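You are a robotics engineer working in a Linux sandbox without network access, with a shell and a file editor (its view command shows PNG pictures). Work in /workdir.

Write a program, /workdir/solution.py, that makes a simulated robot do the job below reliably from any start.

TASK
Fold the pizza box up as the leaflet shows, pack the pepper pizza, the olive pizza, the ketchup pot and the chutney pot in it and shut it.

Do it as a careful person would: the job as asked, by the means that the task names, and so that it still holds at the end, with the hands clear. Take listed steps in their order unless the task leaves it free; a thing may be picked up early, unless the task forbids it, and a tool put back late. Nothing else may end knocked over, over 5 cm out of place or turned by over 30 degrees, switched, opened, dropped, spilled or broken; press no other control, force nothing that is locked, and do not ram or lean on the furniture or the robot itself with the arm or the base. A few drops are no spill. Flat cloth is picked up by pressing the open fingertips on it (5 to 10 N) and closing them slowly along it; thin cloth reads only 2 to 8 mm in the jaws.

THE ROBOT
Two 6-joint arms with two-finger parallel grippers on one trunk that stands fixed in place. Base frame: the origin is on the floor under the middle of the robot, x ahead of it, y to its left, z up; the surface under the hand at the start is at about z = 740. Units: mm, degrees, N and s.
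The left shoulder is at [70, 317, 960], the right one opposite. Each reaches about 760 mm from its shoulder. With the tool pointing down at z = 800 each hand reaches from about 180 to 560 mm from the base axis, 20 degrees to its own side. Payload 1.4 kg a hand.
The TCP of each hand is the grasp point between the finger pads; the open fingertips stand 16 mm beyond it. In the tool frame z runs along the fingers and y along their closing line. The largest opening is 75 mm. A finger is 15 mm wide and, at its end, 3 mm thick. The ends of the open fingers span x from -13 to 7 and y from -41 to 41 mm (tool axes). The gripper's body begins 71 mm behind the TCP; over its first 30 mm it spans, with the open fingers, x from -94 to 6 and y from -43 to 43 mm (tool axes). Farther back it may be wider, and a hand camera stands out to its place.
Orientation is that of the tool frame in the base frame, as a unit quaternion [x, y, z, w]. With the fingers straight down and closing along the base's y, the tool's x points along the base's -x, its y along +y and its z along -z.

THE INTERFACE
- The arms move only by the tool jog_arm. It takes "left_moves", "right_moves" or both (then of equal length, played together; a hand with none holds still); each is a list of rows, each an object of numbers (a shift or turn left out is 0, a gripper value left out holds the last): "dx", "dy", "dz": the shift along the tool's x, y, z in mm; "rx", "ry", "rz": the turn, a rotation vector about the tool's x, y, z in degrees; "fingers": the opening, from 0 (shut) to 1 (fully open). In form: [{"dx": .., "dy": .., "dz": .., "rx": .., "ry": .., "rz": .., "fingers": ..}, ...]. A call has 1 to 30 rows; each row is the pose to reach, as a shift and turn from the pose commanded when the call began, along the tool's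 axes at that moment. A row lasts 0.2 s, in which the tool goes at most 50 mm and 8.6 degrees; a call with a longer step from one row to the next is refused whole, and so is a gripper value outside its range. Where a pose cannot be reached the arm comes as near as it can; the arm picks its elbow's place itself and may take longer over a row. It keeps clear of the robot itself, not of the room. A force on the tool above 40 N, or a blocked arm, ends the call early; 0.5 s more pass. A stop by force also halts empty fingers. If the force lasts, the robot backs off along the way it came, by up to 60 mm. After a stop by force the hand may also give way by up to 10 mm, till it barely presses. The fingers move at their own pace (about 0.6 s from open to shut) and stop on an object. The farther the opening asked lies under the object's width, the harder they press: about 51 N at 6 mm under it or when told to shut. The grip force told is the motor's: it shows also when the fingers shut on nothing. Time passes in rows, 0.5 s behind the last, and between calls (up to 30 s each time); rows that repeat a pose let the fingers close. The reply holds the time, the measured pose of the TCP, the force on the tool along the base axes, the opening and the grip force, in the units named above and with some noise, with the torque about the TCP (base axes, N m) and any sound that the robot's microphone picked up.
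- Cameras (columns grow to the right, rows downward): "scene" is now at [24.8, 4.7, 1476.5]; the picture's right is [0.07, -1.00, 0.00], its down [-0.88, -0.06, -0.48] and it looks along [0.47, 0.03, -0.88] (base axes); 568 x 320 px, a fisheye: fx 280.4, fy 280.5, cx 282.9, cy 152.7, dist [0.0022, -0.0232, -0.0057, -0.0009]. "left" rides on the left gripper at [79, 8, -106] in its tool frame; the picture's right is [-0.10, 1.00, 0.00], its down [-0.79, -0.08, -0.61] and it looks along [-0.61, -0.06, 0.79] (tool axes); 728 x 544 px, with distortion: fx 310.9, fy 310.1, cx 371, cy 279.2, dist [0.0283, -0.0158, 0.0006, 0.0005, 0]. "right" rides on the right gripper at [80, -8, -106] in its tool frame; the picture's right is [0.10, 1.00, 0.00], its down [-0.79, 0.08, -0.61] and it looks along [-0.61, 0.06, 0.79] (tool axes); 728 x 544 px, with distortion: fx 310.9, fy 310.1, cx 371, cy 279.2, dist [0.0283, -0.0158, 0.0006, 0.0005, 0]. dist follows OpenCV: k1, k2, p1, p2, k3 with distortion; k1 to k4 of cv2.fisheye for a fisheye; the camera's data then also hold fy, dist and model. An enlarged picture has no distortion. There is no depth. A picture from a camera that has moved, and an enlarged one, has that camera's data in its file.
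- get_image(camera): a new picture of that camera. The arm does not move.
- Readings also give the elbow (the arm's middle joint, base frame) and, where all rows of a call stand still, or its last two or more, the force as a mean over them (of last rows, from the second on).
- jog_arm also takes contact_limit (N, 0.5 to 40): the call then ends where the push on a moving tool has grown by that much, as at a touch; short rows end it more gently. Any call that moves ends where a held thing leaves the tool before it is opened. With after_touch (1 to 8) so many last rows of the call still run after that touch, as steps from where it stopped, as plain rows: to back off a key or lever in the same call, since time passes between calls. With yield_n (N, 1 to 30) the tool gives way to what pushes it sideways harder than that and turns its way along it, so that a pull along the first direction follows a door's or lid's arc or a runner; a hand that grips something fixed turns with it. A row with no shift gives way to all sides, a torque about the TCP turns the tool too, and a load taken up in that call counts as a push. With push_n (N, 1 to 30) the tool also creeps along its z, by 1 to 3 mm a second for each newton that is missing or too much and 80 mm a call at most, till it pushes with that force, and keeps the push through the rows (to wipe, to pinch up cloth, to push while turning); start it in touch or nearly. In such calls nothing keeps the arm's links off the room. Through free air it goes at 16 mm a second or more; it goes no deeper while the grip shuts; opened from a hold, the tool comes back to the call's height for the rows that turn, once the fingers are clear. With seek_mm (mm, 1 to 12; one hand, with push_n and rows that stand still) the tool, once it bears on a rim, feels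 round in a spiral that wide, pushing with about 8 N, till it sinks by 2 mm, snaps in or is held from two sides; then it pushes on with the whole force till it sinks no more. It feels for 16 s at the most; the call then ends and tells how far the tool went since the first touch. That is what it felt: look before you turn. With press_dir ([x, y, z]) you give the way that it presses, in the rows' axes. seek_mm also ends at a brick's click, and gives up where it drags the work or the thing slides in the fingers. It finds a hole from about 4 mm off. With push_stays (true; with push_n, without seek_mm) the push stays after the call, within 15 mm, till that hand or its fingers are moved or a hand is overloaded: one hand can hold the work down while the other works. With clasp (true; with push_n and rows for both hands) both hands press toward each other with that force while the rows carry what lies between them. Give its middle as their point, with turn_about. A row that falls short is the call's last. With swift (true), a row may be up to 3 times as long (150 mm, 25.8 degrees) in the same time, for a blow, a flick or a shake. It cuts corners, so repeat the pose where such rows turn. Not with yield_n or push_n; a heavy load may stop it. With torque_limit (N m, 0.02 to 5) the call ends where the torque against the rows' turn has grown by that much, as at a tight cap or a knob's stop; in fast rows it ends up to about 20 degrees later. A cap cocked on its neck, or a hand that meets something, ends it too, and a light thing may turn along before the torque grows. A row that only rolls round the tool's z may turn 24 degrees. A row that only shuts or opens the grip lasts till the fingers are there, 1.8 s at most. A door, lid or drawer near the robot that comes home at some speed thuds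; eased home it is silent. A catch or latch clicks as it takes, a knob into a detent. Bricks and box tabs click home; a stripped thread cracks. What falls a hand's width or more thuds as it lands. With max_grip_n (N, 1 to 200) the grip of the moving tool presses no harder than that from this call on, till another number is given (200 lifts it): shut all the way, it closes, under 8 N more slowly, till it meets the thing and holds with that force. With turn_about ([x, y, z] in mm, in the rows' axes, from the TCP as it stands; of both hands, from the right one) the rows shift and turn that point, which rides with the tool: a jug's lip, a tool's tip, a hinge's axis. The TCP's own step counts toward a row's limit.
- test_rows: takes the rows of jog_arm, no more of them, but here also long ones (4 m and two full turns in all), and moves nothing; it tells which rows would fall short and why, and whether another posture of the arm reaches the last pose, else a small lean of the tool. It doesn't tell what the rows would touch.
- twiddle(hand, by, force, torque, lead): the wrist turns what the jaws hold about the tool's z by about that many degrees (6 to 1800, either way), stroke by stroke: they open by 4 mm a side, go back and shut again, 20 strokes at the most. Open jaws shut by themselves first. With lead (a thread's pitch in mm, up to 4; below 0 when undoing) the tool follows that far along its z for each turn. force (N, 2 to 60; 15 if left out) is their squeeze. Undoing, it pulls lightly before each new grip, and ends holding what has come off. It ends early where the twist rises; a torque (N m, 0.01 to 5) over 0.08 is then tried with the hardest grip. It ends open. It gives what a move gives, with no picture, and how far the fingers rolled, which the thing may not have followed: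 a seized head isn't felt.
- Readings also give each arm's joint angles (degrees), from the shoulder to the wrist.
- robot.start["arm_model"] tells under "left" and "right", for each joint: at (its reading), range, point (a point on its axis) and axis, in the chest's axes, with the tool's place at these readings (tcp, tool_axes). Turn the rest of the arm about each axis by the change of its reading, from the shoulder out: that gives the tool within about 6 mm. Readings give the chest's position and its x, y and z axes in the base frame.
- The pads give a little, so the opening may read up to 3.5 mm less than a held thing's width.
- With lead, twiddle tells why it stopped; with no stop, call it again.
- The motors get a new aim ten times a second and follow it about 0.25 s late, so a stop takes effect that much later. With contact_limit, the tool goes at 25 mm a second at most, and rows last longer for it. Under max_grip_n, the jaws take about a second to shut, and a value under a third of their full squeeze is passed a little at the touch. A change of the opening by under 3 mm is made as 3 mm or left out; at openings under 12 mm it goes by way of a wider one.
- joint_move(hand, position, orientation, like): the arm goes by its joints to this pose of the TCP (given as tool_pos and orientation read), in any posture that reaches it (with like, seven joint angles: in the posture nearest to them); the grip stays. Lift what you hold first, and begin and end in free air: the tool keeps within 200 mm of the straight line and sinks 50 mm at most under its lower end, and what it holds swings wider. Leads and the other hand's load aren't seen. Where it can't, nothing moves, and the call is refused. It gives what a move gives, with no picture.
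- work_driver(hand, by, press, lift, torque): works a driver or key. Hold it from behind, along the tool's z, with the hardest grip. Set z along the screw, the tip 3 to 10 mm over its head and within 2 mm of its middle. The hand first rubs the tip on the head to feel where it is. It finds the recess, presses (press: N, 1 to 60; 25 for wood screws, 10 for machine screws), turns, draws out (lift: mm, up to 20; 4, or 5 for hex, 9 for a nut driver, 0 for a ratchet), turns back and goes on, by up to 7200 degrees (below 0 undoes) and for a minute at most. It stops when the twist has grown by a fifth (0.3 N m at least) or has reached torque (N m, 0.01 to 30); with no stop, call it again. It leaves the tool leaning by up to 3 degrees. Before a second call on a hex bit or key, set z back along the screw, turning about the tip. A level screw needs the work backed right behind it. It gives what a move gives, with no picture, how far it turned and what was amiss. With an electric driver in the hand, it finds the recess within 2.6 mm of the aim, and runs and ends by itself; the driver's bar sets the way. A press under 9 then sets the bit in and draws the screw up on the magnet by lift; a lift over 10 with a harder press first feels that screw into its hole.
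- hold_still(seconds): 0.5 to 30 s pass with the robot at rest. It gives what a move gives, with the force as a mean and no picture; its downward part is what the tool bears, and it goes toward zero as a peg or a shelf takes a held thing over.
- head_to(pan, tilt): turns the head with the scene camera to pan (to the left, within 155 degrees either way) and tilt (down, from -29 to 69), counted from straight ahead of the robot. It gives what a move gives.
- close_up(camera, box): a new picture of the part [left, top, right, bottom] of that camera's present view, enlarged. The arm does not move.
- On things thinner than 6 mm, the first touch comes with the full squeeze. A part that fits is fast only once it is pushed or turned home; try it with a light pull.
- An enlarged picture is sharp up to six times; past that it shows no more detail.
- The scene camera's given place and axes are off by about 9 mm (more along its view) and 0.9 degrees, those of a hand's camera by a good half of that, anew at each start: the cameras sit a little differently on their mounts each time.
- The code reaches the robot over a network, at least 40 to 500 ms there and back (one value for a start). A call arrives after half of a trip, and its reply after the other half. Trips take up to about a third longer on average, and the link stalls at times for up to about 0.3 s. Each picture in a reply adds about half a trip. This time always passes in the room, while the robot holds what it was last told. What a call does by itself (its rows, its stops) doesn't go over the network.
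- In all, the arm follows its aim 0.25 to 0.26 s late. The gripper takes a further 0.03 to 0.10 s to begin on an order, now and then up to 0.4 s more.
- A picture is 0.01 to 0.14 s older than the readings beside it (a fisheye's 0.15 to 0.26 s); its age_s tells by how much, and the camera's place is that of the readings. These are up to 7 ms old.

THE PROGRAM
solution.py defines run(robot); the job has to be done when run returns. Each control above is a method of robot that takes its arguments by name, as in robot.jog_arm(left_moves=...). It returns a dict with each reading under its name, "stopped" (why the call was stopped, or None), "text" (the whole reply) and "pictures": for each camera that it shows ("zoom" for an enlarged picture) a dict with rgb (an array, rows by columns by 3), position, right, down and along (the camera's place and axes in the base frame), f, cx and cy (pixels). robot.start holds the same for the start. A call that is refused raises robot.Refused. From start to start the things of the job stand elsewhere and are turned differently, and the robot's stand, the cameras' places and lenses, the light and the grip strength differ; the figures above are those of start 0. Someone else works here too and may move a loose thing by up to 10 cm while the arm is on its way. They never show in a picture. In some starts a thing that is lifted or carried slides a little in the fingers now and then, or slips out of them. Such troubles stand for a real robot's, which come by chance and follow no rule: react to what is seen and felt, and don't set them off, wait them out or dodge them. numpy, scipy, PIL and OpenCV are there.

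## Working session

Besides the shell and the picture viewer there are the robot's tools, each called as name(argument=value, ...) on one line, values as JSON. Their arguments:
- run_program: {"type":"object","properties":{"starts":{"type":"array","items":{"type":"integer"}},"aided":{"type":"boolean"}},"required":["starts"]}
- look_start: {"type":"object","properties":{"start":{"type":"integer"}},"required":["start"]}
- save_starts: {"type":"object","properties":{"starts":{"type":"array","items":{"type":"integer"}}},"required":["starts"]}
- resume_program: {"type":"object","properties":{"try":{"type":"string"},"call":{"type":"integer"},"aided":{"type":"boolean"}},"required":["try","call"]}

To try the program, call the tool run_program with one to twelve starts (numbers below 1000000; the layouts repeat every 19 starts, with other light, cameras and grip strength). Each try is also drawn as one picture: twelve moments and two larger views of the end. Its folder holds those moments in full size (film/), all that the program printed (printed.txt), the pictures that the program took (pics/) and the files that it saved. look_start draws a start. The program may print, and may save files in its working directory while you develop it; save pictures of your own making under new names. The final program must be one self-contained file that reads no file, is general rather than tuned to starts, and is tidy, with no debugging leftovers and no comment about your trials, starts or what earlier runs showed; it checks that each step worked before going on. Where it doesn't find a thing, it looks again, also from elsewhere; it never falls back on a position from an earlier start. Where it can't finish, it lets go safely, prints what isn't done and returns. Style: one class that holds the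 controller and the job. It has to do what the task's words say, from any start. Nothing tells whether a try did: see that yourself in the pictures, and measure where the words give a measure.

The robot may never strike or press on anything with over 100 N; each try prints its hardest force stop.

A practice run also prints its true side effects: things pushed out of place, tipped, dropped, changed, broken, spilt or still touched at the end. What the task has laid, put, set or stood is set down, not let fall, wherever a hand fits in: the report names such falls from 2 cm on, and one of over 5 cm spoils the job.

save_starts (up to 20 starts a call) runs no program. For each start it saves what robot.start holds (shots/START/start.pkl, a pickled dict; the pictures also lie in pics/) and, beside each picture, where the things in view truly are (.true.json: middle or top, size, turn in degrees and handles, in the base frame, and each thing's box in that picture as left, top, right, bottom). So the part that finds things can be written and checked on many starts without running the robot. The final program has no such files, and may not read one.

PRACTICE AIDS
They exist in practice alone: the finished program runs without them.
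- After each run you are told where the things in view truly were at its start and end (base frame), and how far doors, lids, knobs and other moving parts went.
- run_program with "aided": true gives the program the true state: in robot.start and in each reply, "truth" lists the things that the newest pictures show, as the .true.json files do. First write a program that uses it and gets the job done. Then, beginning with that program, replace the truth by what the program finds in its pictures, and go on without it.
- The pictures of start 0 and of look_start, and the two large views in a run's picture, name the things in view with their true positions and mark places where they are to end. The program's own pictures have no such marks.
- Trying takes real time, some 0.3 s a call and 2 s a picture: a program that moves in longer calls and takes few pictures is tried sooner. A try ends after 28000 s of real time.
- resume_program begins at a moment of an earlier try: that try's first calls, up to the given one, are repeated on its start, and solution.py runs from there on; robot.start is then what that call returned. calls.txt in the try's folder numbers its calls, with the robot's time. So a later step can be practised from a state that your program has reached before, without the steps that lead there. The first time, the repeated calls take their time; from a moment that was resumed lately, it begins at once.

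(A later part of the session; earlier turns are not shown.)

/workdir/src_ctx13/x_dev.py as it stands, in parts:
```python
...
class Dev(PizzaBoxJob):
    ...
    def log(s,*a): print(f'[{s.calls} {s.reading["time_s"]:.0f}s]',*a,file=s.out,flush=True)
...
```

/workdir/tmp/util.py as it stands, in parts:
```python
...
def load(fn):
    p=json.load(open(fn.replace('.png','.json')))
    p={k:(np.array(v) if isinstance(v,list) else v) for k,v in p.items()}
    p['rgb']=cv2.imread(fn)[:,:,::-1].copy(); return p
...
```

```bash
cd /workdir; cat > tmp/ve.py <<'E'
"""vision errors by crease kind, camera and true angle: ve.py RUN"""
import sys,glob,re,ast,collections,numpy as np
D=collections.defaultdict(list)
for d in sorted(glob.glob(f'/workdir/runs/{sys.argv[1]}_start*')):
    A=collections.defaultdict(int)
    for l in open(d+'/log.txt'):
        for k,v in re.findall(r' ([A-Z]+)=(-?\d+)',l): A[k]=int(v)
        m=re.search(r'\] (fit|MISS) \d+ (\w+) (\S+) \[.*?\] (\{.*?\}) (\{.*?\}) (\d+)',l)
        if m and float(m[3])<12:
            for k,e in ast.literal_eval(m[4]).items():
                kind={'LS':'side','RS':'side','LW':'wing','RW':'wing','F':'flap','LFE':'ear','RFE':'ear','LBE':'ear','RBE':'ear'}.get(k,k)
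                D[kind,'scene' if m[2]=='scene' else 'hand',int(np.digitize(A[k],[-5,8,24,42,75]))].append(e)
for k in sorted(D):
    e=np.array(D[k])
    if k[0] in('side','wing','flap','ear','FW'): print(k[0],k[1],['neg','0','8-24','24-42','42-75','75+'][k[2]],len(e),'med',np.median(e),'q',np.percentile(e,[10,90]).round(),'out',sorted(e[abs(e)>9].tolist())[:12])
E
python tmp/ve.py 079; tmp/g 079_start36 60 330 'squeeze|to [0-9]|over|rest|plan' 150 | head -50
```

```text
FW hand 24-42 8 med 3.0 q [2. 8.] out [13]
FW scene 0 3 med 0.0 q [-2.  1.] out []
ear hand neg 95 med 1.0 q [ 0. 30.] out [10, 11, 12, 13, 13, 13, 13, 13, 13, 13, 13, 14]
ear hand 0 300 med 0.0 q [-1.  2.] out [-18, 14]
ear hand 42-75 9 med 0.0 q [-1.  3.] out []
ear hand 75+ 1 med -72.0 q [-72. -72.] out [-72]
ear scene neg 48 med 1.0 q [-1. 38.] out [-86, 11, 12, 13, 14, 14, 16, 20, 26, 29, 35, 36]
ear scene 0 68 med 0.0 q [-2.  2.] out []
ear scene 42-75 10 med -1.5 q [-3.  1.] out []
ear scene 75+ 43 med 1.0 q [-3.  4.] out [-76]
flap hand 0 1 med 1.0 q [1. 1.] out []
flap hand 8-24 9 med 2.0 q [-0.  7.] out [22]
flap hand 24-42 17 med 0.0 q [-2.  2.] out []
flap hand 42-75 12 med -1.0 q [-8.  0.] out [-11]
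flap scene neg 1 med 88.0 q [88. 88.] out [88]
flap scene 0 4 med 1.5 q [0. 4.] out []
flap scene 42-75 17 med 1.0 q [-2.  6.] out [10, 13]
side hand 0 23 med 0.0 q [-1.  0.] out []
side hand 8-24 39 med 1.0 q [-1.  9.] out [27, 30, 52, 112]
side hand 24-42 45 med 0.0 q [-4.  4.] out [10]
side hand 42-75 32 med 0.0 q [-3. 20.] out [-65, 16, 20, 43, 68, 68]
side hand 75+ 39 med 0.0 q [-0.  2.] out [46, 56]
side scene 0 2 med -1.5 q [-2. -1.] out []
side scene 8-24 9 med 27.0 q [ 1. 45.] out [22, 27, 40, 41, 44, 51]
side scene 24-42 1 med -5.0 q [-5. -5.] out []
side scene 42-75 15 med 2.0 q [-2. 12.] out [-65, 10, 11, 11, 12, 13]
side scene 75+ 47 med 1.0 q [0. 4.] out [39, 39]
wing hand 0 85 med 1.0 q [-1.  3.] out [12, 21, 32, 36]
wing hand 8-24 19 med 0.0 q [-5.  3.] out []
wing hand 24-42 33 med 0.0 q [-2.  4.] out []
wing hand 42-75 17 med 0.0 q [-64.  38.] out [-74, -66, -62, 20, 66, 69]
wing hand 75+ 26 med 0.0 q [-1.  1.] out []
wing scene 0 18 med 3.0 q [ 0. 44.] out [41, 51, 62]
wing scene 8-24 1 med 5.0 q [5. 5.] out []
wing scene 24-42 2 med 2.5 q [1. 4.] out []
wing scene 42-75 9 med 1.0 q [-1.  2.] out []
wing scene 75+ 29 med 0.0 q [-2.  6.] out [19, 21, 24]
60 to 18 t10 w64 r [-84.2 57 0.9] F [-3.3 -1 21.8] w 63.8 g 17.8 LS=19 box[435 -299 150]
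61 to 32 t20 w62 r [-82.8 57.4 -0.2] F [-3.9 0.1 20.1] w 59.3 g 8.9 LS=30 box[434 -299 150]
62 to 48 t32 w60 r [-83.6 56.9 -0.4] F [-6.1 0.8 14.3] w 51.3 g 0.2 LS=12 box[430 -296 150]
63 rest r [-85.5 54.3 26.8] F [-1.3 -1.5 -4.6] w 74.9 g 0.0 box[422 -293 150]
74 squeeze16 a11 d20 h10 t-2 w69 r [-85 57.7 1 ] F [-3.4 -2.5 22.4] w 63.5 g 14.7 box[423 -293 150]
75 to 25 t7 w62 r [-90.1 56.3 2 ] F [-0.5 0.3 17.6] w 54.7 g 6.2 LS=24 box[421 -292 150]
76 to 40 t18 w60 r [-88.7 55.7 1.7] F [-4.8 -0.5 16.6] w 52.1 g 4.8 LS=36 box[420 -291 150]
77 to 56 t30 w57 r [-86.4 56.6 -0.6] F [-7.1 0.7 14.9] w 49.0 g 0.1 LS=46 box[419 -290 150]
78 rest r [-87.3 53.2 28.6] F [-1.2 -0.6 -3.6] w 74.9 g 0.0 LS=20 box[409 -286 150]
83 plan fold the right side 0.0 r{'lean': 0, 'flip': -1} box [410.8 -283.4 150.8]
93 squeeze20 a0 d19 h0 t-2 w69 r [89.9 32.6 2.2] F [2 -5.1 22.1] w 64.2 g 20.6 box[407 -285 150]
94 to 17 t10 w63 r [88.3 32.5 2.7] F [7.2 -0.5 20.3] w 63.1 g 16.2 RS=16 box[407 -285 150]
95 to 31 t20 w62 r [86.8 32.7 3.4] F [9 1.5 16.4] w 61.6 g 8.1 RS=29 box[407 -285 150]
96 to 47 t32 w59 r [87.1 33 3.9] F [7.8 -0.4 15.1] w 52.4 g 0.0 RS=11 box[411 -288 150]
97 rest r [84 32.2 25 ] F [-5.1 -1.2 -3.6] w 74.9 g 0.2 box[412 -289 150]
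106 squeeze16 a12 d20 h10 t-2 w69 r [91.1 32.9 2.2] F [1.2 0.9 21.1] w 62.3 g 0.8 box[411 -288 150]
107 to 25 t7 w61 r [93.2 32.3 3.3] F [4.1 1.6 15 ] w 54.0 g 7.1 RS=22 box[411 -288 150]
108 to 40 t18 w59 r [93.8 32.4 3.3] F [6.5 0.9 17.6] w 50.9 g 1.2 RS=33 box[412 -289 150]
109 to 57 t30 w56 r [93.5 33.2 3.8] F [7.4 0.1 15.2] w 48.3 g 2.7 RS=43 box[414 -290 150]
110 to 61 t33 w55 r [93.6 33.6 3.8] F [6.2 -0.8 16.5] w 48.3 g 1.1 RS=46 box[414 -290 150]
112 rest r [95.7 32.4 28.9] F [-2.7 -1.5 -3.8] w 74.9 g 0.0 RS=19 box[414 -290 150]
122 squeeze12 a19 d22 h17 t-2 w69 r [87.8 34.8 1.8] F [1.1 0.3 23.6] w 61.9 g 5.3 box[412 -288 150]
123 to 34 t7 w60 r [91.7 34.6 2.9] F [0.9 -3.6 20.7] w 53.2 g 5.9 RS=32 box[413 -289 150]
124 to 50 t18 w59 r [90.4 34.4 3.1] F [6.1 -0.6 20 ] w 52.1 g 0.1 RS=44 box[413 -289 150]
125 to 67 t30 w55 r [89.2 35.3 3.6] F [6.5 0.6 17.1] w 52.1 g 0.0 RS=54 box[413 -289 150]
126 to 68 t30 w55 r [89.4 35.2 3.6] F [5.4 0.8 18.5] w 52.1 g 0.0 box[413 -289 150]
128 rest r [90.4 35.7 27.2] F [-2.1 -1.6 -3.2] w 74.9 g 0.1 RS=24 box[413 -289 150]
139 squeeze12 a28 d25 h24 t-2 w69 r [85.4 34.1 1.7] F [-0.2 -2.3 22.2] w 63.1 g 7.2 box[411 -287 150]
140 to 44 t7 w63 r [85.2 33.4 2.8] F [4.4 -0.5 21.3] w 58.5 g 7.5 RS=39 box[411 -288 150]
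141 to 61 t18 w59 r [84.1 33.7 2.8] F [4.3 -1.6 24.4] w 57.0 g 0.0 RS=52 box[411 -288 150]
142 to 75 t26 w56 r [84 33.8 3.5] F [6.4 0.1 19.1] w 53.6 g 0.1 RS=62 box[412 -288 150]
144 rest r [85.8 33 24.4] F [-1.2 0.7 -4.7] w 74.9 g 0.1 RS=28 box[412 -288 150]
154 squeeze12 a31 d26 h26 t-2 w69 r [82.7 33.6 2.2] F [1.8 -0.9 25 ] w 62.7 g 9.6 box[410 -286 150]
155 to 47 t7 w63 r [83.1 33.1 2.5] F [3.2 -0.2 24.4] w 58.1 g 2.8 RS=44 box[410 -286 150]
156 to 64 t17 w59 r [81.6 33.3 2.9] F [6.4 -0.3 24.7] w 57.4 g 0.0 RS=55 box[410 -286 150]
157 to 83 t29 w52 r [82.6 33.4 3.3] F [6.4 0.5 19.3] w 51.7 g 0.0 RS=65 box[412 -288 150]
158 to 104 t38 w41 r [85.9 33.8 4.9] F [10.5 -1 15.4] w 42.2 g 7.2 box[421 -293 149]
159 to 128 t38 w22 r [86.7 34.8 6.1] F [7 -1.1 19.9] w 39.9 g 12.1 RS=70 box[421 -293 149]
161 rest r [86.3 33.6 26.6] F [-3.8 -1.5 -3.2] w 74.9 g 0.1 RS=36 box[422 -294 149]
171 squeeze12 a45 d31 h31 t2 w69 r [75.9 32.1 2.1] F [1.4 -1.5 21 ] w 62.7 g 5.4 RS=40 box[421 -293 149]
172 to 62 t11 w63 r [74.4 32.4 2.4] F [4.3 -0.4 25 ] w 61.6 g 0.0 RS=51 box[421 -293 149]
173 to 81 t20 w55 r [74.8 32.2 2.9] F [5.5 1.9 22.4] w 52.4 g 0.0 RS=70 box[421 -293 149]
174 to 102 t29 w43 r [75.3 32.5 3.1] F [5.5 0.1 20.9] w 42.9 g 0.0 RS=90 box[421 -293 149]
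175 to 125 t35 w27 r [76.6 32.8 4.1] F [6 0.7 15.3] w 26.2 g 0.1 RS=113 box[421 -293 149]
176 to 134 t43 w23 r [78.5 32.7 4.5] F [-4 -4.1 13.9] w 21.3 g 0.1 RS=122 box[421 -293 149]
178 rest r [79.8 31 26.7] F [-2 0.5 -4.1] w 74.5 g 0.0 RS=65 box[421 -293 149]
190 squeeze12 a64 d37 h27 t14 w69 r [67.7 30.4 2.4] F [1.1 0.1 25.2] w 60.4 g 0.0 box[420 -292 149]
191 to 83 t22 w60 r [66.9 30.8 2.3] F [2.8 -2 29.3] w 58.9 g 0.3 RS=75 box[420 -292 149]
192 to 104 t31 w47 r [67 31 3] F [1.9 -0.7 25 ] w 47.5 g 0.0 RS=95 box[420 -292 149]
193 to 127 t41 w30 r [68 32.1 3.6] F [2.7 -0.4 18.5] w 28.5 g 0.0 RS=123 box[420 -292 149]
```

```bash
cd /workdir; grep -h -m3 -i "out of reach" runs/079_start22/log.txt | cut -c1-420; grep -h -m1 -B12 -i "out of reach" runs/079_start30/log.txt | cut -c1-260; grep -h "calibrated" runs/079_start{22,30}/log.txt; python - <<'E'
import pickle,glob
for st in (22,30):
    d=pickle.load(open(sorted(glob.glob(f'runs/079_start{st}/state_*'))[0],'rb')); print(d['offsets'])
d=pickle.load(open(glob.glob('shots/*/start.pkl')[0],'rb')); print([j['range'] for j in d['arm_model']['left']['joints']] if 'joints' in d['arm_model']['left'] else d['arm_model']['left'])
E
```

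```text
[363 758s] KEY jog_arm left hand out of reach, approached as far as the arm can row 12 (row 12: joint 4 at its end (1 is at the shoulder); short by 7.0 mm and 0.0 degrees)
[364 759s] KEY jog_arm left hand out of reach, approached as far as the arm can row 1 (row 1: joint 4 at its end (1 is at the shoulder); short by 5.0 mm and 1.0 degrees)
[401 828s] KEY jog_arm left hand out of reach, approached as far as the arm can row 3 (row 3: joint 4 at its end (1 is at the shoulder); short by 18.0 mm and 2.0 degrees)
[607 1169s] fit 56 scene 11.0 [ 0.2 -0.1  0.3 -0. ] {'LBE': 1} {} 82
[607 1169s] LOOKED turn in the left back ear LS=89 RS=90 FW=90 LBE=87 RFE=90 WT=81 LFE=90 IW=98 RBE=-19 box[412. -35. 115.] SEEN FW90 WT84 IW96 RS90 RFE90 LS90 LFE90 LBE88
[607 1169s] SAVED 607_turn_in_the_left_back_ear call 607
[607 1169s] place turn in the right back ear inf 2.99 [459.1 -16.2 122.9] box [419.1 -36.2 115.4] cpu 82
[607 1169s] slide turn in the right back ear 0.0 8 l{'spot': [101.6, -55.0, 30.9], 'side': 'right'} box [419.1 -36.2 115.4] cpu 84
[610 1182s] fit 57 left 11.0 [ 0.1  2.2  0.1 -0.8] {} {} 72
[619 1196s] slid l tip [102.1 -54.9  30.3] F [-1.  -2.8 -4.1] lag [ 0.4 -0.1 -0.2] w 2.4 g 27.7  box[453. -16. 123.]
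[623 1204s] fit 58 scene 11.0 [-0.9 -0.8  0.2 -0. ] {} {} 82
[623 1204s] plan turn in the right back ear 0.74 l{'flip': -1, 'lean': -24, 'most': 145, 'askew': 0} r{'spot': [-55.0, 0.0, 3.0]} box [458.9 -17.8 123.2] cpu 85
[626 1210s] fit 59 right 11.0 [-0.8 -1.4  0.7 -2.3] {} {} 74
[630 1216s] hold r tip [-56.5   2.1  -1.4] F [ 0.9 -0.8 23.6] lag [ 2.5  1.8 -0.5] w 0.0 g 9.3  box[453. -16. 123.]
[634 1224s] fit 60 left 11.0 [-2.5 -3.6 -0.2 -0.4] {'RBE': 0} {} 87
[636 1226s] KEY jog_arm left hand out of reach, approached as far as the arm can row 1 (row 1: joint 6 at its end (1 is at the shoulder); short by 3.0 mm and 2.0 degrees)
[36 87s] calibrated [ 9.6 -2.1 -1.1] {'scene': (1, False, np.float64(0.6)), 'right': (6, True, np.float64(1.7)), 'left': (6, True, np.float64(2.4))}
[34 68s] calibrated [ 6.9 -1.1  0.1] {'scene': (1, False, np.float64(1.2)), 'right': (6, True, np.float64(2.5)), 'left': (6, True, np.float64(2.0))}
{'left': array([ 0.56947936,  0.17682867, -0.16361758, -3.23522566, -0.36114083,
       -1.82890914]), 'right': array([-1.78905395,  0.09144139, -0.13839589, -0.86705   , -0.48662214,
        5.26983119]), 'scene': array([-8.01236305e-17, -6.90098608e-19, -1.07647056e-17,  1.63868464e-16,
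        4.05666259e-18, -2.60777646e-16])}
{'left': array([-1.1812946 , -0.13391302,  0.43876817, -1.38030101, -2.35813071,
       -0.8931922 ]), 'right': array([ 0.60225818,  0.35525425, -0.43843809, -1.20224355,  1.88421779,
       -0.72542707]), 'scene': array([ 2.46345881e-17, -1.53276362e-16,  4.23797518e-18, -2.18157939e-17,
       -1.69024990e-19,  7.91697622e-17])}
{'at': [-44.49, 23.69, 0.0, 81.82, 74.0, 90.49, -43.98], 'range': [[-148.0, 173.0], [-88.0, 118.0], [0.0, 0.0], [2.0, 175.0], [-88.0, 88.0], [2.0, 178.0], [-118.0, 118.0]], 'point': [[60.0, 300.0, -40.9], [74.3, 314.0, 0.0], [74.3, 314.0, 0.0], [150.0, 388.3, 241.8], [329.8, 565.0, 234.1], [358.4, 593.2, 160.4], [330.2, 565.9, 124.8]], 'axis': [[0.0, 0.0, -1.0], [-0.7008, 0.7133, 0.0], [0.0, 0.0, 0.0], [-0.7008, 0.7133, 0.0], [-0.7008, 0.7133, 0.0], [0.7133, 0.7008, 0.0086], [-0.0001, -0.0122, 0.9999]], 'slides': [False, False, False, False, False, False, False], 'tcp': [286.2, 567.1, -6.2], 'tool_axes': [[-1.0, -0.009, -0.0002], [-0.009, 0.9999, 0.0122], [0.0001, 0.0122, -0.9999]]}
```

```bash
cd /workdir; tmp/g 079_start30 634 660 . 200 | head -24; grep -h -B14 "TROUBLE.*joint 6" runs/079_start34/log.txt | cut -c1-230 | tail -16
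```

```text
634 fit 60 left 11.0 [-2.5 -3.6 -0.2 -0.4] {'RBE': 0} {} 87
636 KEY jog_arm left hand out of reach row 1 (row 1: joint 6 at its end; short by 3.0 mm and 2.0 degrees)
637 KEY jog_arm left hand out of reach row 1 (row 1: joint 6 at its end; short by 6.0 mm and 4.0 degrees)
638 KEY jog_arm left hand out of reach row 1 (row 1: joint 6 at its end; short by 6.0 mm and 4.0 degrees)
639 KEY jog_arm left hand out of reach row 1 (row 1: joint 6 at its end; short by 6.0 mm and 3.0 degrees)
640 KEY jog_arm left hand out of reach row 1 (row 1: joint 6 at its end; short by 7.0 mm and 3.0 degrees)
640 TROUBLE Trouble('the arm was stopped: left hand out of reach: row 1 (row 1: joint 6 at its end; short by 7.0 mm and 3.0 degrees)')
652 fit 61 scene 11.0 [-0.7 -0.1 0.2 -0 ] {'RBE': 0} {} 82
652 LOOKED turn in the right back ear LS=89 RS=90 FW=90 LBE=87 RFE=90 WT=81 LFE=90 IW=98 RBE=-19 box[453 -17 123] SEEN FW90 WT84 IW96 RS90 RFE90 RBE-19 LS90 LFE90 LBE89
652 plan turn in the right back ear 0.92 l{'flip': -1, 'lean': -24, 'most': 145, 'askew': 24} r{'spot': [-55.0, 0.0, 3.0]} box [459.2 -18.1 123.2]
655 fit 62 right 11.0 [0.1 -0.7 0.7 -2.2] {} {} 75
659 hold r [-54.8 2.4 -1.3] F [0.4 1.7 24.2] w 0.0 g 41.2 box[453 -17 123]
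[429 894s] place turn in the right back ear inf 2.53 [469.4 -67.5 117.3] box [ 369.4 -167.5  132.4] cpu 59
[429 894s] slide turn in the right back ear 0.0 8 l{'spot': [101.6, 0.0, 30.9], 'side': 'right'} box [ 369.4 -167.5  132.4] cpu 61
[432 912s] fit 38 left 11.0 [ 2.1 -2.7  0.6 -1.4] {} {} 69
[441 929s] slid l tip [101.9  -0.8  30.5] F [ 4.9  4.3 -1.3] lag [-0.3  0.1  0.3] w 2.4 g 24.3  box[458. -66. 118.] tilt1
[445 937s] fit 39 scene 11.0 [-1.   0.9 -0.4 -0. ] {} {} 78
[445 937s] plan turn in the right back ear 0.68 l{'flip': -1, 'lean': -24, 'most': 145, 'askew': 0} r{'spot': [-55.0, 0.0, 3.0]} box [469.6 -67.9 117.6] cpu 62
[448 945s] fit 40 right 11.0 [-0.8  0.2 -0.2 -0.9] {} {} 77
[452 952s] hold r tip [-55.9   4.1  -0.5] F [-0.5 -1.6 25.4] lag [ 2.   2.1 -0.3] w 0.0 g 18.0  box[458. -66. 118.]
[456 961s] fit 41 left 11.0 [-1.4 -1.4 -1.  -0.9] {'RBE': 0} {} 82
[457 964s] KEY jog_arm left hand out of reach, approached as far as the arm can row 3 (row 3: joint 6 at its end (1 is at the shoulder); short by 9.0 mm and 10.0 degrees)
[458 965s] KEY jog_arm left hand out of reach, approached as far as the arm can row 1 (row 1: joint 6 at its end (1 is at the shoulder); short by 6.0 mm and 5.0 degrees)
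[459 966s] KEY jog_arm left hand out of reach, approached as far as the arm can row 1 (row 1: joint 6 at its end (1 is at the shoulder); short by 5.0 mm and 5.0 degrees)
[460 967s] KEY jog_arm left hand out of reach, approached as far as the arm can row 1 (row 1: joint 6 at its end (1 is at the shoulder); short by 6.0 mm and 4.0 degrees)
[461 968s] KEY jog_arm left hand out of reach, approached as far as the arm can row 1 (row 1: joint 6 at its end (1 is at the shoulder); short by 6.0 mm and 4.0 degrees)
[461 968s] TROUBLE Trouble('the arm was stopped: left hand out of reach, approached as far as the arm can: row 1 (row 1: joint 6 at its end (1 is at the shoulder); short by 6.0 mm and 4.0 degrees)')
```

```bash
cd /workdir; for s in 19 20; do grep -B7 "TROUBLE" runs/079_start$s/log.txt | grep -v -e KEY -e SAVED -e 'stops so far' | grep -A6 -B2 -E "\] (edge|up) " | cut -c1-235 | sed -E 's/ lag \[[^]]*\]//; s/ +/ /g' | head -12; done; grep -h "TROUBLE" runs/079_start*/log.txt | sed -E 's/^\[[0-9 s]*\] TROUBLE Trouble\(.//; s/[0-9.]+/N/g' | cut -c1-90 | sort | uniq -c; for s in 19 20 22 23 25 27 30 34; do tmp/g 079_start$s 0 3000 ' (edge|up|lift [0-9]+) ' 110 | head -7; echo; done | head -50
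```

```text
[500 875s] hold r tip [55.3 19. 1.6] F [-0.9 1.9 19.8] w 0.0 g 10.4 box[ 374. -112. 156.]
[503 881s] fit 46 left 11.0 [-0.5 1.2 0.3 -2.1] {} {} 78
[510 891s] edge l tip [ 4.9 -193.8 -1.1] F [ 1.8 -10. 7.3] w 75.0 g 2.1 box[ 374. -112. 156.]
[511 894s] up l tip [ 4.1 -175.8 48.2] F [-0.9 -9.3 0.4] w 75.0 g 2.4 FW=8 WT=27 IW=15 box[ 374. -112. 156.]
[521 906s] STOPPED stopped in row 9 (left hand): the force on the tool passed its limit at 40 N (the readings are from after the stop); the commanded pose is now the measured one
[521 906s] TROUBLE Trouble('the arm was stopped: stopped in row 9 (left hand): the force on the tool passed its limit at 40 N (the readings are from after the stop); the commanded pose is now the measured one')
     12 no hand can get at it')
      6 no hand can move the box')
      6 the arm was stopped: left hand out of reach, approached as far as the arm can: row N (row 
      4 the arm was stopped: stopped in row N (left hand): the force on the tool passed its limit 
      9 the arm was stopped: stopped in row N (right hand): the force on the tool passed its limit
     12 the box is not as it was')
      1 the lid has not come down freely')
561 edge l [-0.3 -193.8 0.7] F [2.7 -16.4 6 ] w 74.9 g 0.1 box[421 -92 -165]
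562 up l [-4.8 -171.1 51.4] F [1.2 -9.2 -0.6] w 74.9 g 0.4 FW=8 WT=31 IW=15 box[422 -94 -166]
599 edge l [-22.9 -190 2.6] F [3.4 -15 4.1] w 74.9 g 0.2 box[423 -93 -166]
600 up l [-28.4 -147.6 56.1] F [1.8 -4.3 -4.1] w 74.9 g 0.0 FW=17 WT=48 IW=10 box[424 -95 -167]
610 edge l [-29.5 -177.9 8.5] F [-1.9 -0.8 0.9] w 74.9 g 0.0 FW=4 WT=22 IW=1 box[424 -95 -167]
611 lift 20 l [-29.1 -160.9 42.1] F [-1.5 -0.1 -6.3] w 74.9 g 0.0 FW=15 WT=33 IW=4 box[424 -95 -167]
612 lift 45 l [-27.8 -145.2 58.6] F [5 -7.2 -0.1] w 74.9 g 0.0 FW=28 WT=39 IW=6 box[424 -95 -167]

510 edge l [4.9 -193.8 -1.1] F [1.8 -10 7.3] w 75.0 g 2.1 box[374 -112 156]
511 up l [4.1 -175.8 48.2] F [-0.9 -9.3 0.4] w 75.0 g 2.4 FW=8 WT=27 IW=15 box[374 -112 156]
562 edge l [2.4 -192.8 -0.9] F [0.4 -9.8 8.4] w 75.0 g 1.8 box[357 -100 163]
563 up l [-1.4 -158.7 48.8] F [0.4 -4.8 -3.1] w 75.0 g 2.0 FW=20 WT=35 IW=13 box[357 -100 163]
571 edge l [4.5 -181 2.9] F [1.9 -1 2.2] w 74.8 g 0.3 FW=6 WT=15 IW=1 box[357 -100 163]
572 lift 20 l [1.5 -162.1 35.1] F [-2.4 -2 -7.3] w 74.8 g 1.0 FW=20 WT=24 IW=6 box[357 -100 163]
573 lift 45 l [1.4 -148.7 50.6] F [1.4 -4.5 -4.3] w 75.0 g 1.3 FW=34 box[357 -100 163]

384 edge l [-17.7 -194.9 -1.2] F [-4.3 -13.2 -1.9] w 74.9 g 0.5 box[336 59 157]
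385 up l [-18.3 -177.1 50.1] F [-0.9 -8.3 0.3] w 74.9 g 0.1 FW=11 WT=25 IW=14 box[336 59 157]
395 edge l [-20.3 -188.3 2 ] F [2.7 -3.3 1.9] w 74.9 g 0.3 FW=-0 WT=16 IW=1 box[336 60 157]
396 lift 20 l [-18 -167.8 34.1] F [-9.4 -5.9 -3.5] w 74.9 g 0.0 FW=12 WT=30 IW=8 box[336 60 157]
397 lift 45 l [-17.9 -151.4 54.8] F [-7.4 -8.2 -1.4] w 74.9 g 0.4 FW=29 WT=32 box[336 60 157]
398 lift 76 l [-18.2 -116.1 69 ] F [-6.8 -6.8 0.4] w 74.9 g 0.1 RFE=88 FW=63 LS=83 WT=29 LFE=84 box[336 60 157

417 edge l [23.7 -191.2 0.3] F [9.2 -9 8.8] w 74.2 g 4.5 box[363 -211 132]
418 up l [23 -175.1 49.9] F [-10.9 -11.5 1.7] w 74.2 g 4.8 FW=8 WT=26 IW=15 box[363 -211 132]
428 edge l [24.4 -184.3 3.9] F [-10.4 -7.2 -1.8] w 73.8 g 1.4 FW=1 WT=14 IW=2 box[363 -210 132]
429 lift 20 l [21.8 -164.6 37.6] F [-5.6 -5.4 -3.7] w 73.8 g 1.6 FW=15 WT=26 IW=9 box[363 -210 132]
430 lift 45 l [21.8 -149 59.3] F [-13.3 -7.9 -2 ] w 73.8 g 1.6 FW=33 box[363 -210 132]
431 lift 76 l [20.1 -110.5 75.5] F [-11.6 -5.2 1.5] w 73.5 g 0.5 LS=83 FW=70 WT=21 LFE=86 IW=6 RFE=88 box[363 

616 edge l [-18.7 -196.2 2.3] F [0.4 -8.2 6.6] w 74.1 g 4.6 box[328 -226 -179]
617 up l [-20.9 -176.8 51.5] F [1.2 -9.1 0.4] w 74.1 g 3.4 FW=6 WT=31 IW=15 box[328 -226 -179]
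626 edge l [-23.7 -182.9 7.4] F [2.7 -6.4 3.4] w 73.5 g 1.3 FW=4 WT=16 IW=2 box[328 -226 -179]
627 lift 20 l [-25.5 -161.7 43.6] F [-0.4 -3.1 -6 ] w 73.8 g 1.7 FW=18 WT=28 IW=8 box[328 -226 -179]
628 lift 45 l [-24.8 -147.3 60.9] F [3.1 -11 1.4] w 73.8 g 1.5 FW=35 LS=85 box[328 -226 -179]
629 lift 76 l [-23.9 -109.4 73.9] F [4.5 -9.7 2.9] w 73.5 g 0.3 FW=70 WT=24 IW=6 RFE=88 LFE=86 LS=82 box[328 -

406 edge l [-17.4 -194.3 -3.2] F [-2.3 -10.4 5 ] w 75.0 g 0.2 box[361 77 157]
407 up l [-18.6 -178.3 46.1] F [-1 -9.2 -0.8] w 75.0 g 0.2 FW=10 WT=23 IW=15 box[361 77 157]
416 edge l [-19.2 -188.9 -0.8] F [-6.2 -8.4 -1.4] w 75.0 g 0.2 FW=2 WT=10 IW=2 box[361 78 157]
417 lift 20 l [-19 -175.4 30.3] F [-2.6 -6.8 -2.5] w 75.0 g 0.2 FW=12 WT=20 IW=10 box[361 78 157]
418 lift 45 l [-18.2 -150.8 52.8] F [-8 -8.5 -1.6] w 75.0 g 0.0 FW=35 IW=8 box[361 78 157]
419 lift 76 l [-18.6 -114.8 67.6] F [-8.4 -6.4 -0.5] w 75.0 g 0.0 FW=68 WT=15 IW=5 RFE=88 box[362 78 157]
1212 KEY jog_arm the right forearm leant on something, up to 8 N 

490 edge l [-16.7 -191.4 0.3] F [5.9 -8.8 6.3] w 74.6 g 4.6 box[359 -92 143]
491 up l [-17.6 -173.4 51.1] F [-1.3 -9.1 0.3] w 74.4 g 3.4 FW=8 WT=28 IW=15 box[359 -92 143]
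499 edge l [-16.3 -179.8 3.7] F [3 -2.1 1.9] w 73.9 g 0.6 FW=4 WT=14 IW=2 box[359 -92 143]
500 lift 20 l [-14.7 -161.6 34.8] F [-6.1 -3.8 -4.7] w 73.9 g 1.1 FW=18 WT=22 IW=7 box[359 -92 143]
501 lift 45 l [-15.6 -146.9 55.4] F [-12 -5.5 -2.4] w 73.9 g 1.4 FW=36 box[359 -91 143]
```

```bash
cd /workdir; sed -n '518,523p' runs/079_start20/calls.txt | cut -c1-300; ls runs/079_start20 | grep -v -e rec_ -e state_; grep -i -n -E "stop|force" runs/079_start20/printed.txt | head; tmp/g 079_start19 562 575 . 200 | head; tmp/g 079_start20 480 525 'plan|UNSET|STOP|fit' 220
```

```text
518 901.4 s jog_arm
519 902.2 s jog_arm
520 903.5 s jog_arm
521 906.0 s jog_arm
522 906.9 s jog_arm
523 908.1 s jog_arm
calls.txt
film
film.png
log.txt
pics
printed.txt
solution.py
1:lock the front wall: the arm was stopped: stopped in row 9 (left hand): the force on the tool passed its limit at 40 N (the readings are from after the stop); the commanded pose is now the measured one
562 up l [-4.8 -171.1 51.4] F [1.2 -9.2 -0.6] w 74.9 g 0.4 FW=8 WT=31 IW=15 box[422 -94 -166]
572 STOPPED  10 (left hand): the force on the tool passed its limit at 40 N (the readings are from after the stop)
572 TROUBLE Trouble('the arm was stopped:  10 (left hand): the force on the tool passed its limit at 40 N (the readings are from after the stop)')
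492 fit 44 scene 11.0 [-1.3 0.3 0.6 -0 ] {'RS': 1, 'RFE': 2} {} 87
492 plan lock the front wall 0.78 l{'x': 0, 'lean': -13, 'flip': -1} r{'spot': [55.0, 25.0, 3.0]} box [370.1 -120.3 156 ]
495 fit 45 right 11.0 [-0.8 2.5 0.9 -1 ] {} {} 81
503 fit 46 left 11.0 [-0.5 1.2 0.3 -2.1] {} {} 78
521 STOPPED  9 (left hand): the force on the tool passed its limit at 40 N (the readings are from after the stop)
```

```bash
cd /workdir; cat src/g_slide.py; sed -n '60,206p' src/h_pack.py | grep -n -A62 "def sight"
```

```text
    # ---------------------------------------------------------------- sliding the box

    def grip_options(self, sides, ys):
        """Ways to take an upright side from above."""
        options = []
        for side, y, lean, flip in itertools.product(sides, ys, (-32, -16, 0, 16, 32), (1, -1)):
            angle, sign = self.angles[side + ' side'], SIDES[side]
            place = self.on_panel(side + ' side', (sign * 131, y, CARD / 2))
            if angle > 55 and self.things_distance(self.in_room(place - sign * 18 * X)) > 4:
                axes = self.tool_axes(-sign * X, min(90 - angle, 5), lean, flip)
                options.append(self.option(axes, [place + 55 * Z, place], 30, cost=(lean / 60) ** 2, spot=place, side=side))
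        skip = [name for name in PANELS if name.endswith('side') or self.lies_flat(name, self.angles) or abs(self.angles[name]) < 20 and name.endswith('ear')]
        return self.clear_of_card(options, self.angles, skip, 4) if options else []

    def drag_options(self):
        """Ways to press both open fingertips on the base of the flat blank."""
        return [self.option(about(2, roll) @ self.tool_axes(Y, 0, lean), [(x, y, 60), (x, y, CARD)], OPEN, cost=1 + (lean / 30) ** 2,
                            spot=vec(x, y, CARD), foot=vec(x, y, 0))
                for x, y, roll, lean in itertools.product((-40, 40), (-40, 50), range(0, 360, 45), (-20, 0, 20))]

    def slide(self, goal):
        """Slides the box over the table toward a new place: by one of its sides, or the flat blank under the fingertips."""
        boxes = self.slide_path(goal)
        options = self.grip_options(SIDES, (-55, 0, 55)) or self.drag_options()
        plans = []
        for hand in HANDS:
            cost, q = self.rate(hand, options, boxes)
            cost[1:][abs(np.diff(q[:, :, 1, 5], axis=0)) > 90] = np.inf
            total = np.maximum.accumulate(cost) + 2.0 * np.arange(9)[::-1, None]
            total[:2] = np.inf
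            last, best = np.unravel_index(total.argmin(), total.shape)
            plans.append((total[last, best], last, dict(options[best], hand=hand)))
        cost, last, way = min(plans, key=lambda plan: plan[0])
        if not np.isfinite(cost):
            raise Trouble('no hand can move the box')
        self.note('slide', cost, last, way)
        hand, place, gripped = way['hand'], way['spot'], 'side' in way
        self.approach(way)
        frames = np.c_[self.resampled(boxes[:last + 1], 16), np.full(16, way['frame'][3])]
        frames[:, :3] += np.linspace(self.box - boxes[0], np.zeros(3), 16)
        if gripped:
            self.settle(hand, self.stroke(way, place + 30 * Z))
            self.move({hand: [self.stroke(way, place), self.stroke(way, place, opening=0)]}, 12, rest=4, max_grip_n=25)
            self.move({hand: [self.stroke(dict(way, frame=frame), place + 3 * Z, opening=0) for frame in frames]}, 14)
        else:
            self.settle(hand, self.stroke(way, place + 10 * Z))
            self.move({hand: [self.stroke(way, place - 3 * Z)]}, 5)
            place = self.felt(way)
            self.move({hand: [self.stroke(dict(way, frame=frame), place, -10 * Z) for frame in frames]}, 10)
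            end = dict(way, frame=frames[-1])
            self.move({hand: [self.stroke(end, place + (place - self.felt(end)) * [1, 1, 0], -10 * Z)]}, 10)
        way['frame'] = frames[-1]
        self.set_box(frames[-1])
        if gripped:
            self.settle(hand, self.stroke(way, place + Z, opening=0))
        self.st('slid', hand)
        self.move({hand: [self.stroke(way, place + Z)] * 3 + [self.stroke(way, place + 55 * Z)]}, 20)

    def shape_points(self, angles):
        """Points on the outlines of all panels, in the box frame."""
        points = np.vstack([shift + np.c_[outline, np.full(len(outline), CARD / 2)] @ axes.T
                            for outline, (axes, shift) in zip(self.outlines, self.panel_frames(angles).values())])
        points = points[np.argsort(-np.linalg.norm(points - points.mean(0), axis=1))]
        return points[np.unique(np.round(points / [22, 22, 60]), axis=0, return_index=True)[1]]

    def box_room(self, boxes, angles):
        """How much room the box has at these places: from other things, and from falling off the table."""
        origin, frame = self.box_frame(boxes)
        points = origin[..., None, :] + self.shape_points(angles) @ np.swapaxes(frame, -1, -2)
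        borne = origin[..., None, :] + BORNE @ np.swapaxes(frame, -1, -2)
        near = self.things_distance(points, [name for name in self.things if name not in self.loose_things()])
        return np.minimum(np.minimum(self.room_distance(points + 0.2 * (points - TABLE) * Z), near).min(-1), self.table_room(borne).min(-1))

    def table_room(self, points):
        pose, half = self.table
        return -box_distance((points[..., :2] - pose[:2]) @ about(2, pose[2])[:2, :2], -half, half)

    def slide_map(self):
        """A lattice of places round the box, the room that it has at each, and the fare for the cheapest slide there."""
        steps = np.stack(np.meshgrid(np.arange(-17, 18), np.arange(-17, 18), np.arange(-8, 9), indexing='ij'), -1)
        boxes = self.box + steps * [20, 20, 7.5]
        room = np.array([self.box_room(layer, self.angles) for layer in boxes])
        toll = np.where(room > min(room[17, 17, 8] - 2, -3), np.clip(15 - room, 0, 20) / 60, np.inf)
        strides = np.linalg.norm(steps[16:19, 16:19, 7:10] * [0.08, 0.08, 0.11], axis=-1)
        fares = np.where(steps.any(-1), np.inf, 0)
        for _ in range(45):
            fares = np.minimum(fares, grey_erosion(fares, structure=-strides, mode='nearest') + toll)
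        return boxes, room, fares

    def slide_path(self, goal):
        """Nine places along the cheapest slide toward a goal."""
        boxes, _, fares = self.slide_map()
        index = np.array(np.unravel_index((np.linalg.norm(boxes - goal, axis=-1) + np.where(fares < np.inf, 0, 1e4)).argmin(), fares.shape))
        path = [boxes[tuple(index)]]
        while fares[tuple(index)] > 0:
            around = np.clip(index + np.array(list(itertools.product((-1, 0, 1), repeat=3))), 0, np.subtract(fares.shape, 1))
            index = around[fares[tuple(around.T)].argmin()]
            path.insert(0, boxes[tuple(index)])
        path = np.array(path)
        for _ in range(3):
            path[1:-1] = (path[:-2] + 2 * path[1:-1] + path[2:]) / 4
        return self.resampled(path, 9)

    @staticmethod
    def resampled(path, count):
        return np.transpose([np.interp(np.linspace(0, len(path) - 1, count), np.arange(len(path)), column) for column in path.T])

    def placements(self, *shapes):
        """Places that the box can be slid to, with room for these shapes too, and the fare for each."""
        boxes, room, fares = self.slide_map()
        keep = (fares < np.inf) & ((room > 6) | (fares == 0))
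        boxes, room, fares = boxes[keep], room[keep], fares[keep]
        keep = (self.random.random(len(fares)) < 900 / len(fares)) | (fares == 0)
        boxes, room, fares = boxes[keep], room[keep], fares[keep]
        for angles in shapes:
            keep = self.box_room(boxes, angles) > np.where(fares > 0, 15, 4)
            boxes, room, fares = boxes[keep], room[keep], fares[keep]
        return boxes, fares + (fares > 0) * (1.2 + np.maximum(abs(boxes[:, 1] + 60) - 170, 0) / 100 + np.maximum(25 - room, 0) / 15)
73:    def sight(self, hand, name):
74-        """The pose of the tray, a pizza or a pot as the hand over it sees it."""
75-        view, known = self.picture(hand), self.things[name]
76-        others = {other: self.things[other] for other in PLACES if other != name}
77-        pose, score = self.find_tray(view, known, 50) if name == 'tray' else self.find_thing(view, name, known, 60, others)
78-        if score < (0.1 if name == 'tray' else LIKENESS) or abs(pose - known)[:2].max() > 25:
79-            raise Trouble(f'the {name} is not where it was')
80-        return np.r_[pose[:2], known[2] + (not name.endswith('pot')) * ((pose[2] - known[2] + 90) % 180 - 90)]
81-
82-    def snugness(self, options, poses, skip, wider=0):
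83-        """The cost of how near the hand comes to the card and to other things, for each option at each of these poses."""
84-        balls = self.hand_balls(options[0]['opening'] + wider)
85-        middles = np.array([o['tcp'][:, None] + balls[:, :3] @ o['axes'].transpose(0, 2, 1) for o in options])
86-        middles = np.array([origin + middles @ frame.T for origin, frame in zip(*self.box_frame(poses))])
87-        distance = np.minimum(self.things_distance(middles, skip), self.card_distance(self.in_box(middles), self.angles, ['base']))
88-        return self.tightness((distance - balls[:, 3]).min((-1, -2)), -1, 8) / 2
89-
90-    def plan_carry(self, name):
91-        """The grasp for a thing, and its pose in the box."""
92-        options = self.grasp_options(name)
93-        turns = (0, 180) if name.endswith('pizza') else range(0, 360, 30)
94-        poses = np.array([self.things[name]] + [self.absolute(vec(*PLACES[name], angle), self.box) for angle in turns])
95-        plans = []
96-        for hand in HANDS:
97-            cost, q = self.rate(hand, options, poses, ())
98-            cost[0] += self.snugness(options, poses[:1], [name, 'tray'])[0]
99-            cost[1:] += self.snugness(options, poses[1:], [name], -10)
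100-            total = cost[0] + cost[1:] + abs(q[1:, :, 0, 5] - q[0, :, 0, 5]) / 300
101-            slot, best = np.unravel_index(total.argmin(), total.shape)
102-            plans.append((total[slot, best], dict(options[best], hand=hand), poses[1 + slot]))
103-        return min(plans, key=lambda plan: plan[0])
104-
105-    def carry(self, name, way, goal):
106-        """Puts a thing into the box. Tells whether the hand kept it all the way."""
107-        hand, place, start = way['hand'], way['spot'], self.things[name]
108-        width = SIZES[name.split()[-1]][1]
109-
110-        def hold(pose, opening, height=0.0):
111-            return self.stroke(dict(way, frame=pose), place + height * Z, opening=opening)
112-
113-        def holding():
114-            return width - 15 < self.reading[hand + '_grip_width'] < width + 8
115-
116-        self.park(OTHER[hand])
117-        self.travel(hand, hold(start, way['opening'], 70), rest=2)
118-        start = self.sight(hand, name)
119-        self.settle(hand, hold(start, way['opening'], 30))
120-        self.settle(hand, hold(start, way['opening']), 8)
121-        self.move({hand: [hold(start, 0)]}, rest=12, max_grip_n=3 if name.endswith('pizza') else 6)
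122-        self.st('grasp', hand)
123-        if not holding():
124-            self.move({hand: [hold(start, way['opening'])] * 3 + [hold(start, way['opening'], 70)]})
125-            return False
126-        ends = hold(start, 0, 68), hold(goal, 0, 68)
127-        between = np.linspace(*ends, 12)
128-        position, axes, _ = self.chain(hand, between[:, :6])
129-        level = axes[0] @ np.eye(3)
130-        rows = []
131-        for tcp, tool in zip(np.linspace(position[0], position[-1], 12), axes):
132-            swing = np.degrees(np.arctan2(np.cross(level[:, 1], tool[:, 1])[2], level[:, 1] @ tool[:, 1]))
133-            rows.append(np.r_[self.solve(hand, tcp, about(2, swing) @ level), 0])
134-        kept = self.move({hand: rows}, 16, holding=True) and holding()
135-        if kept:
```

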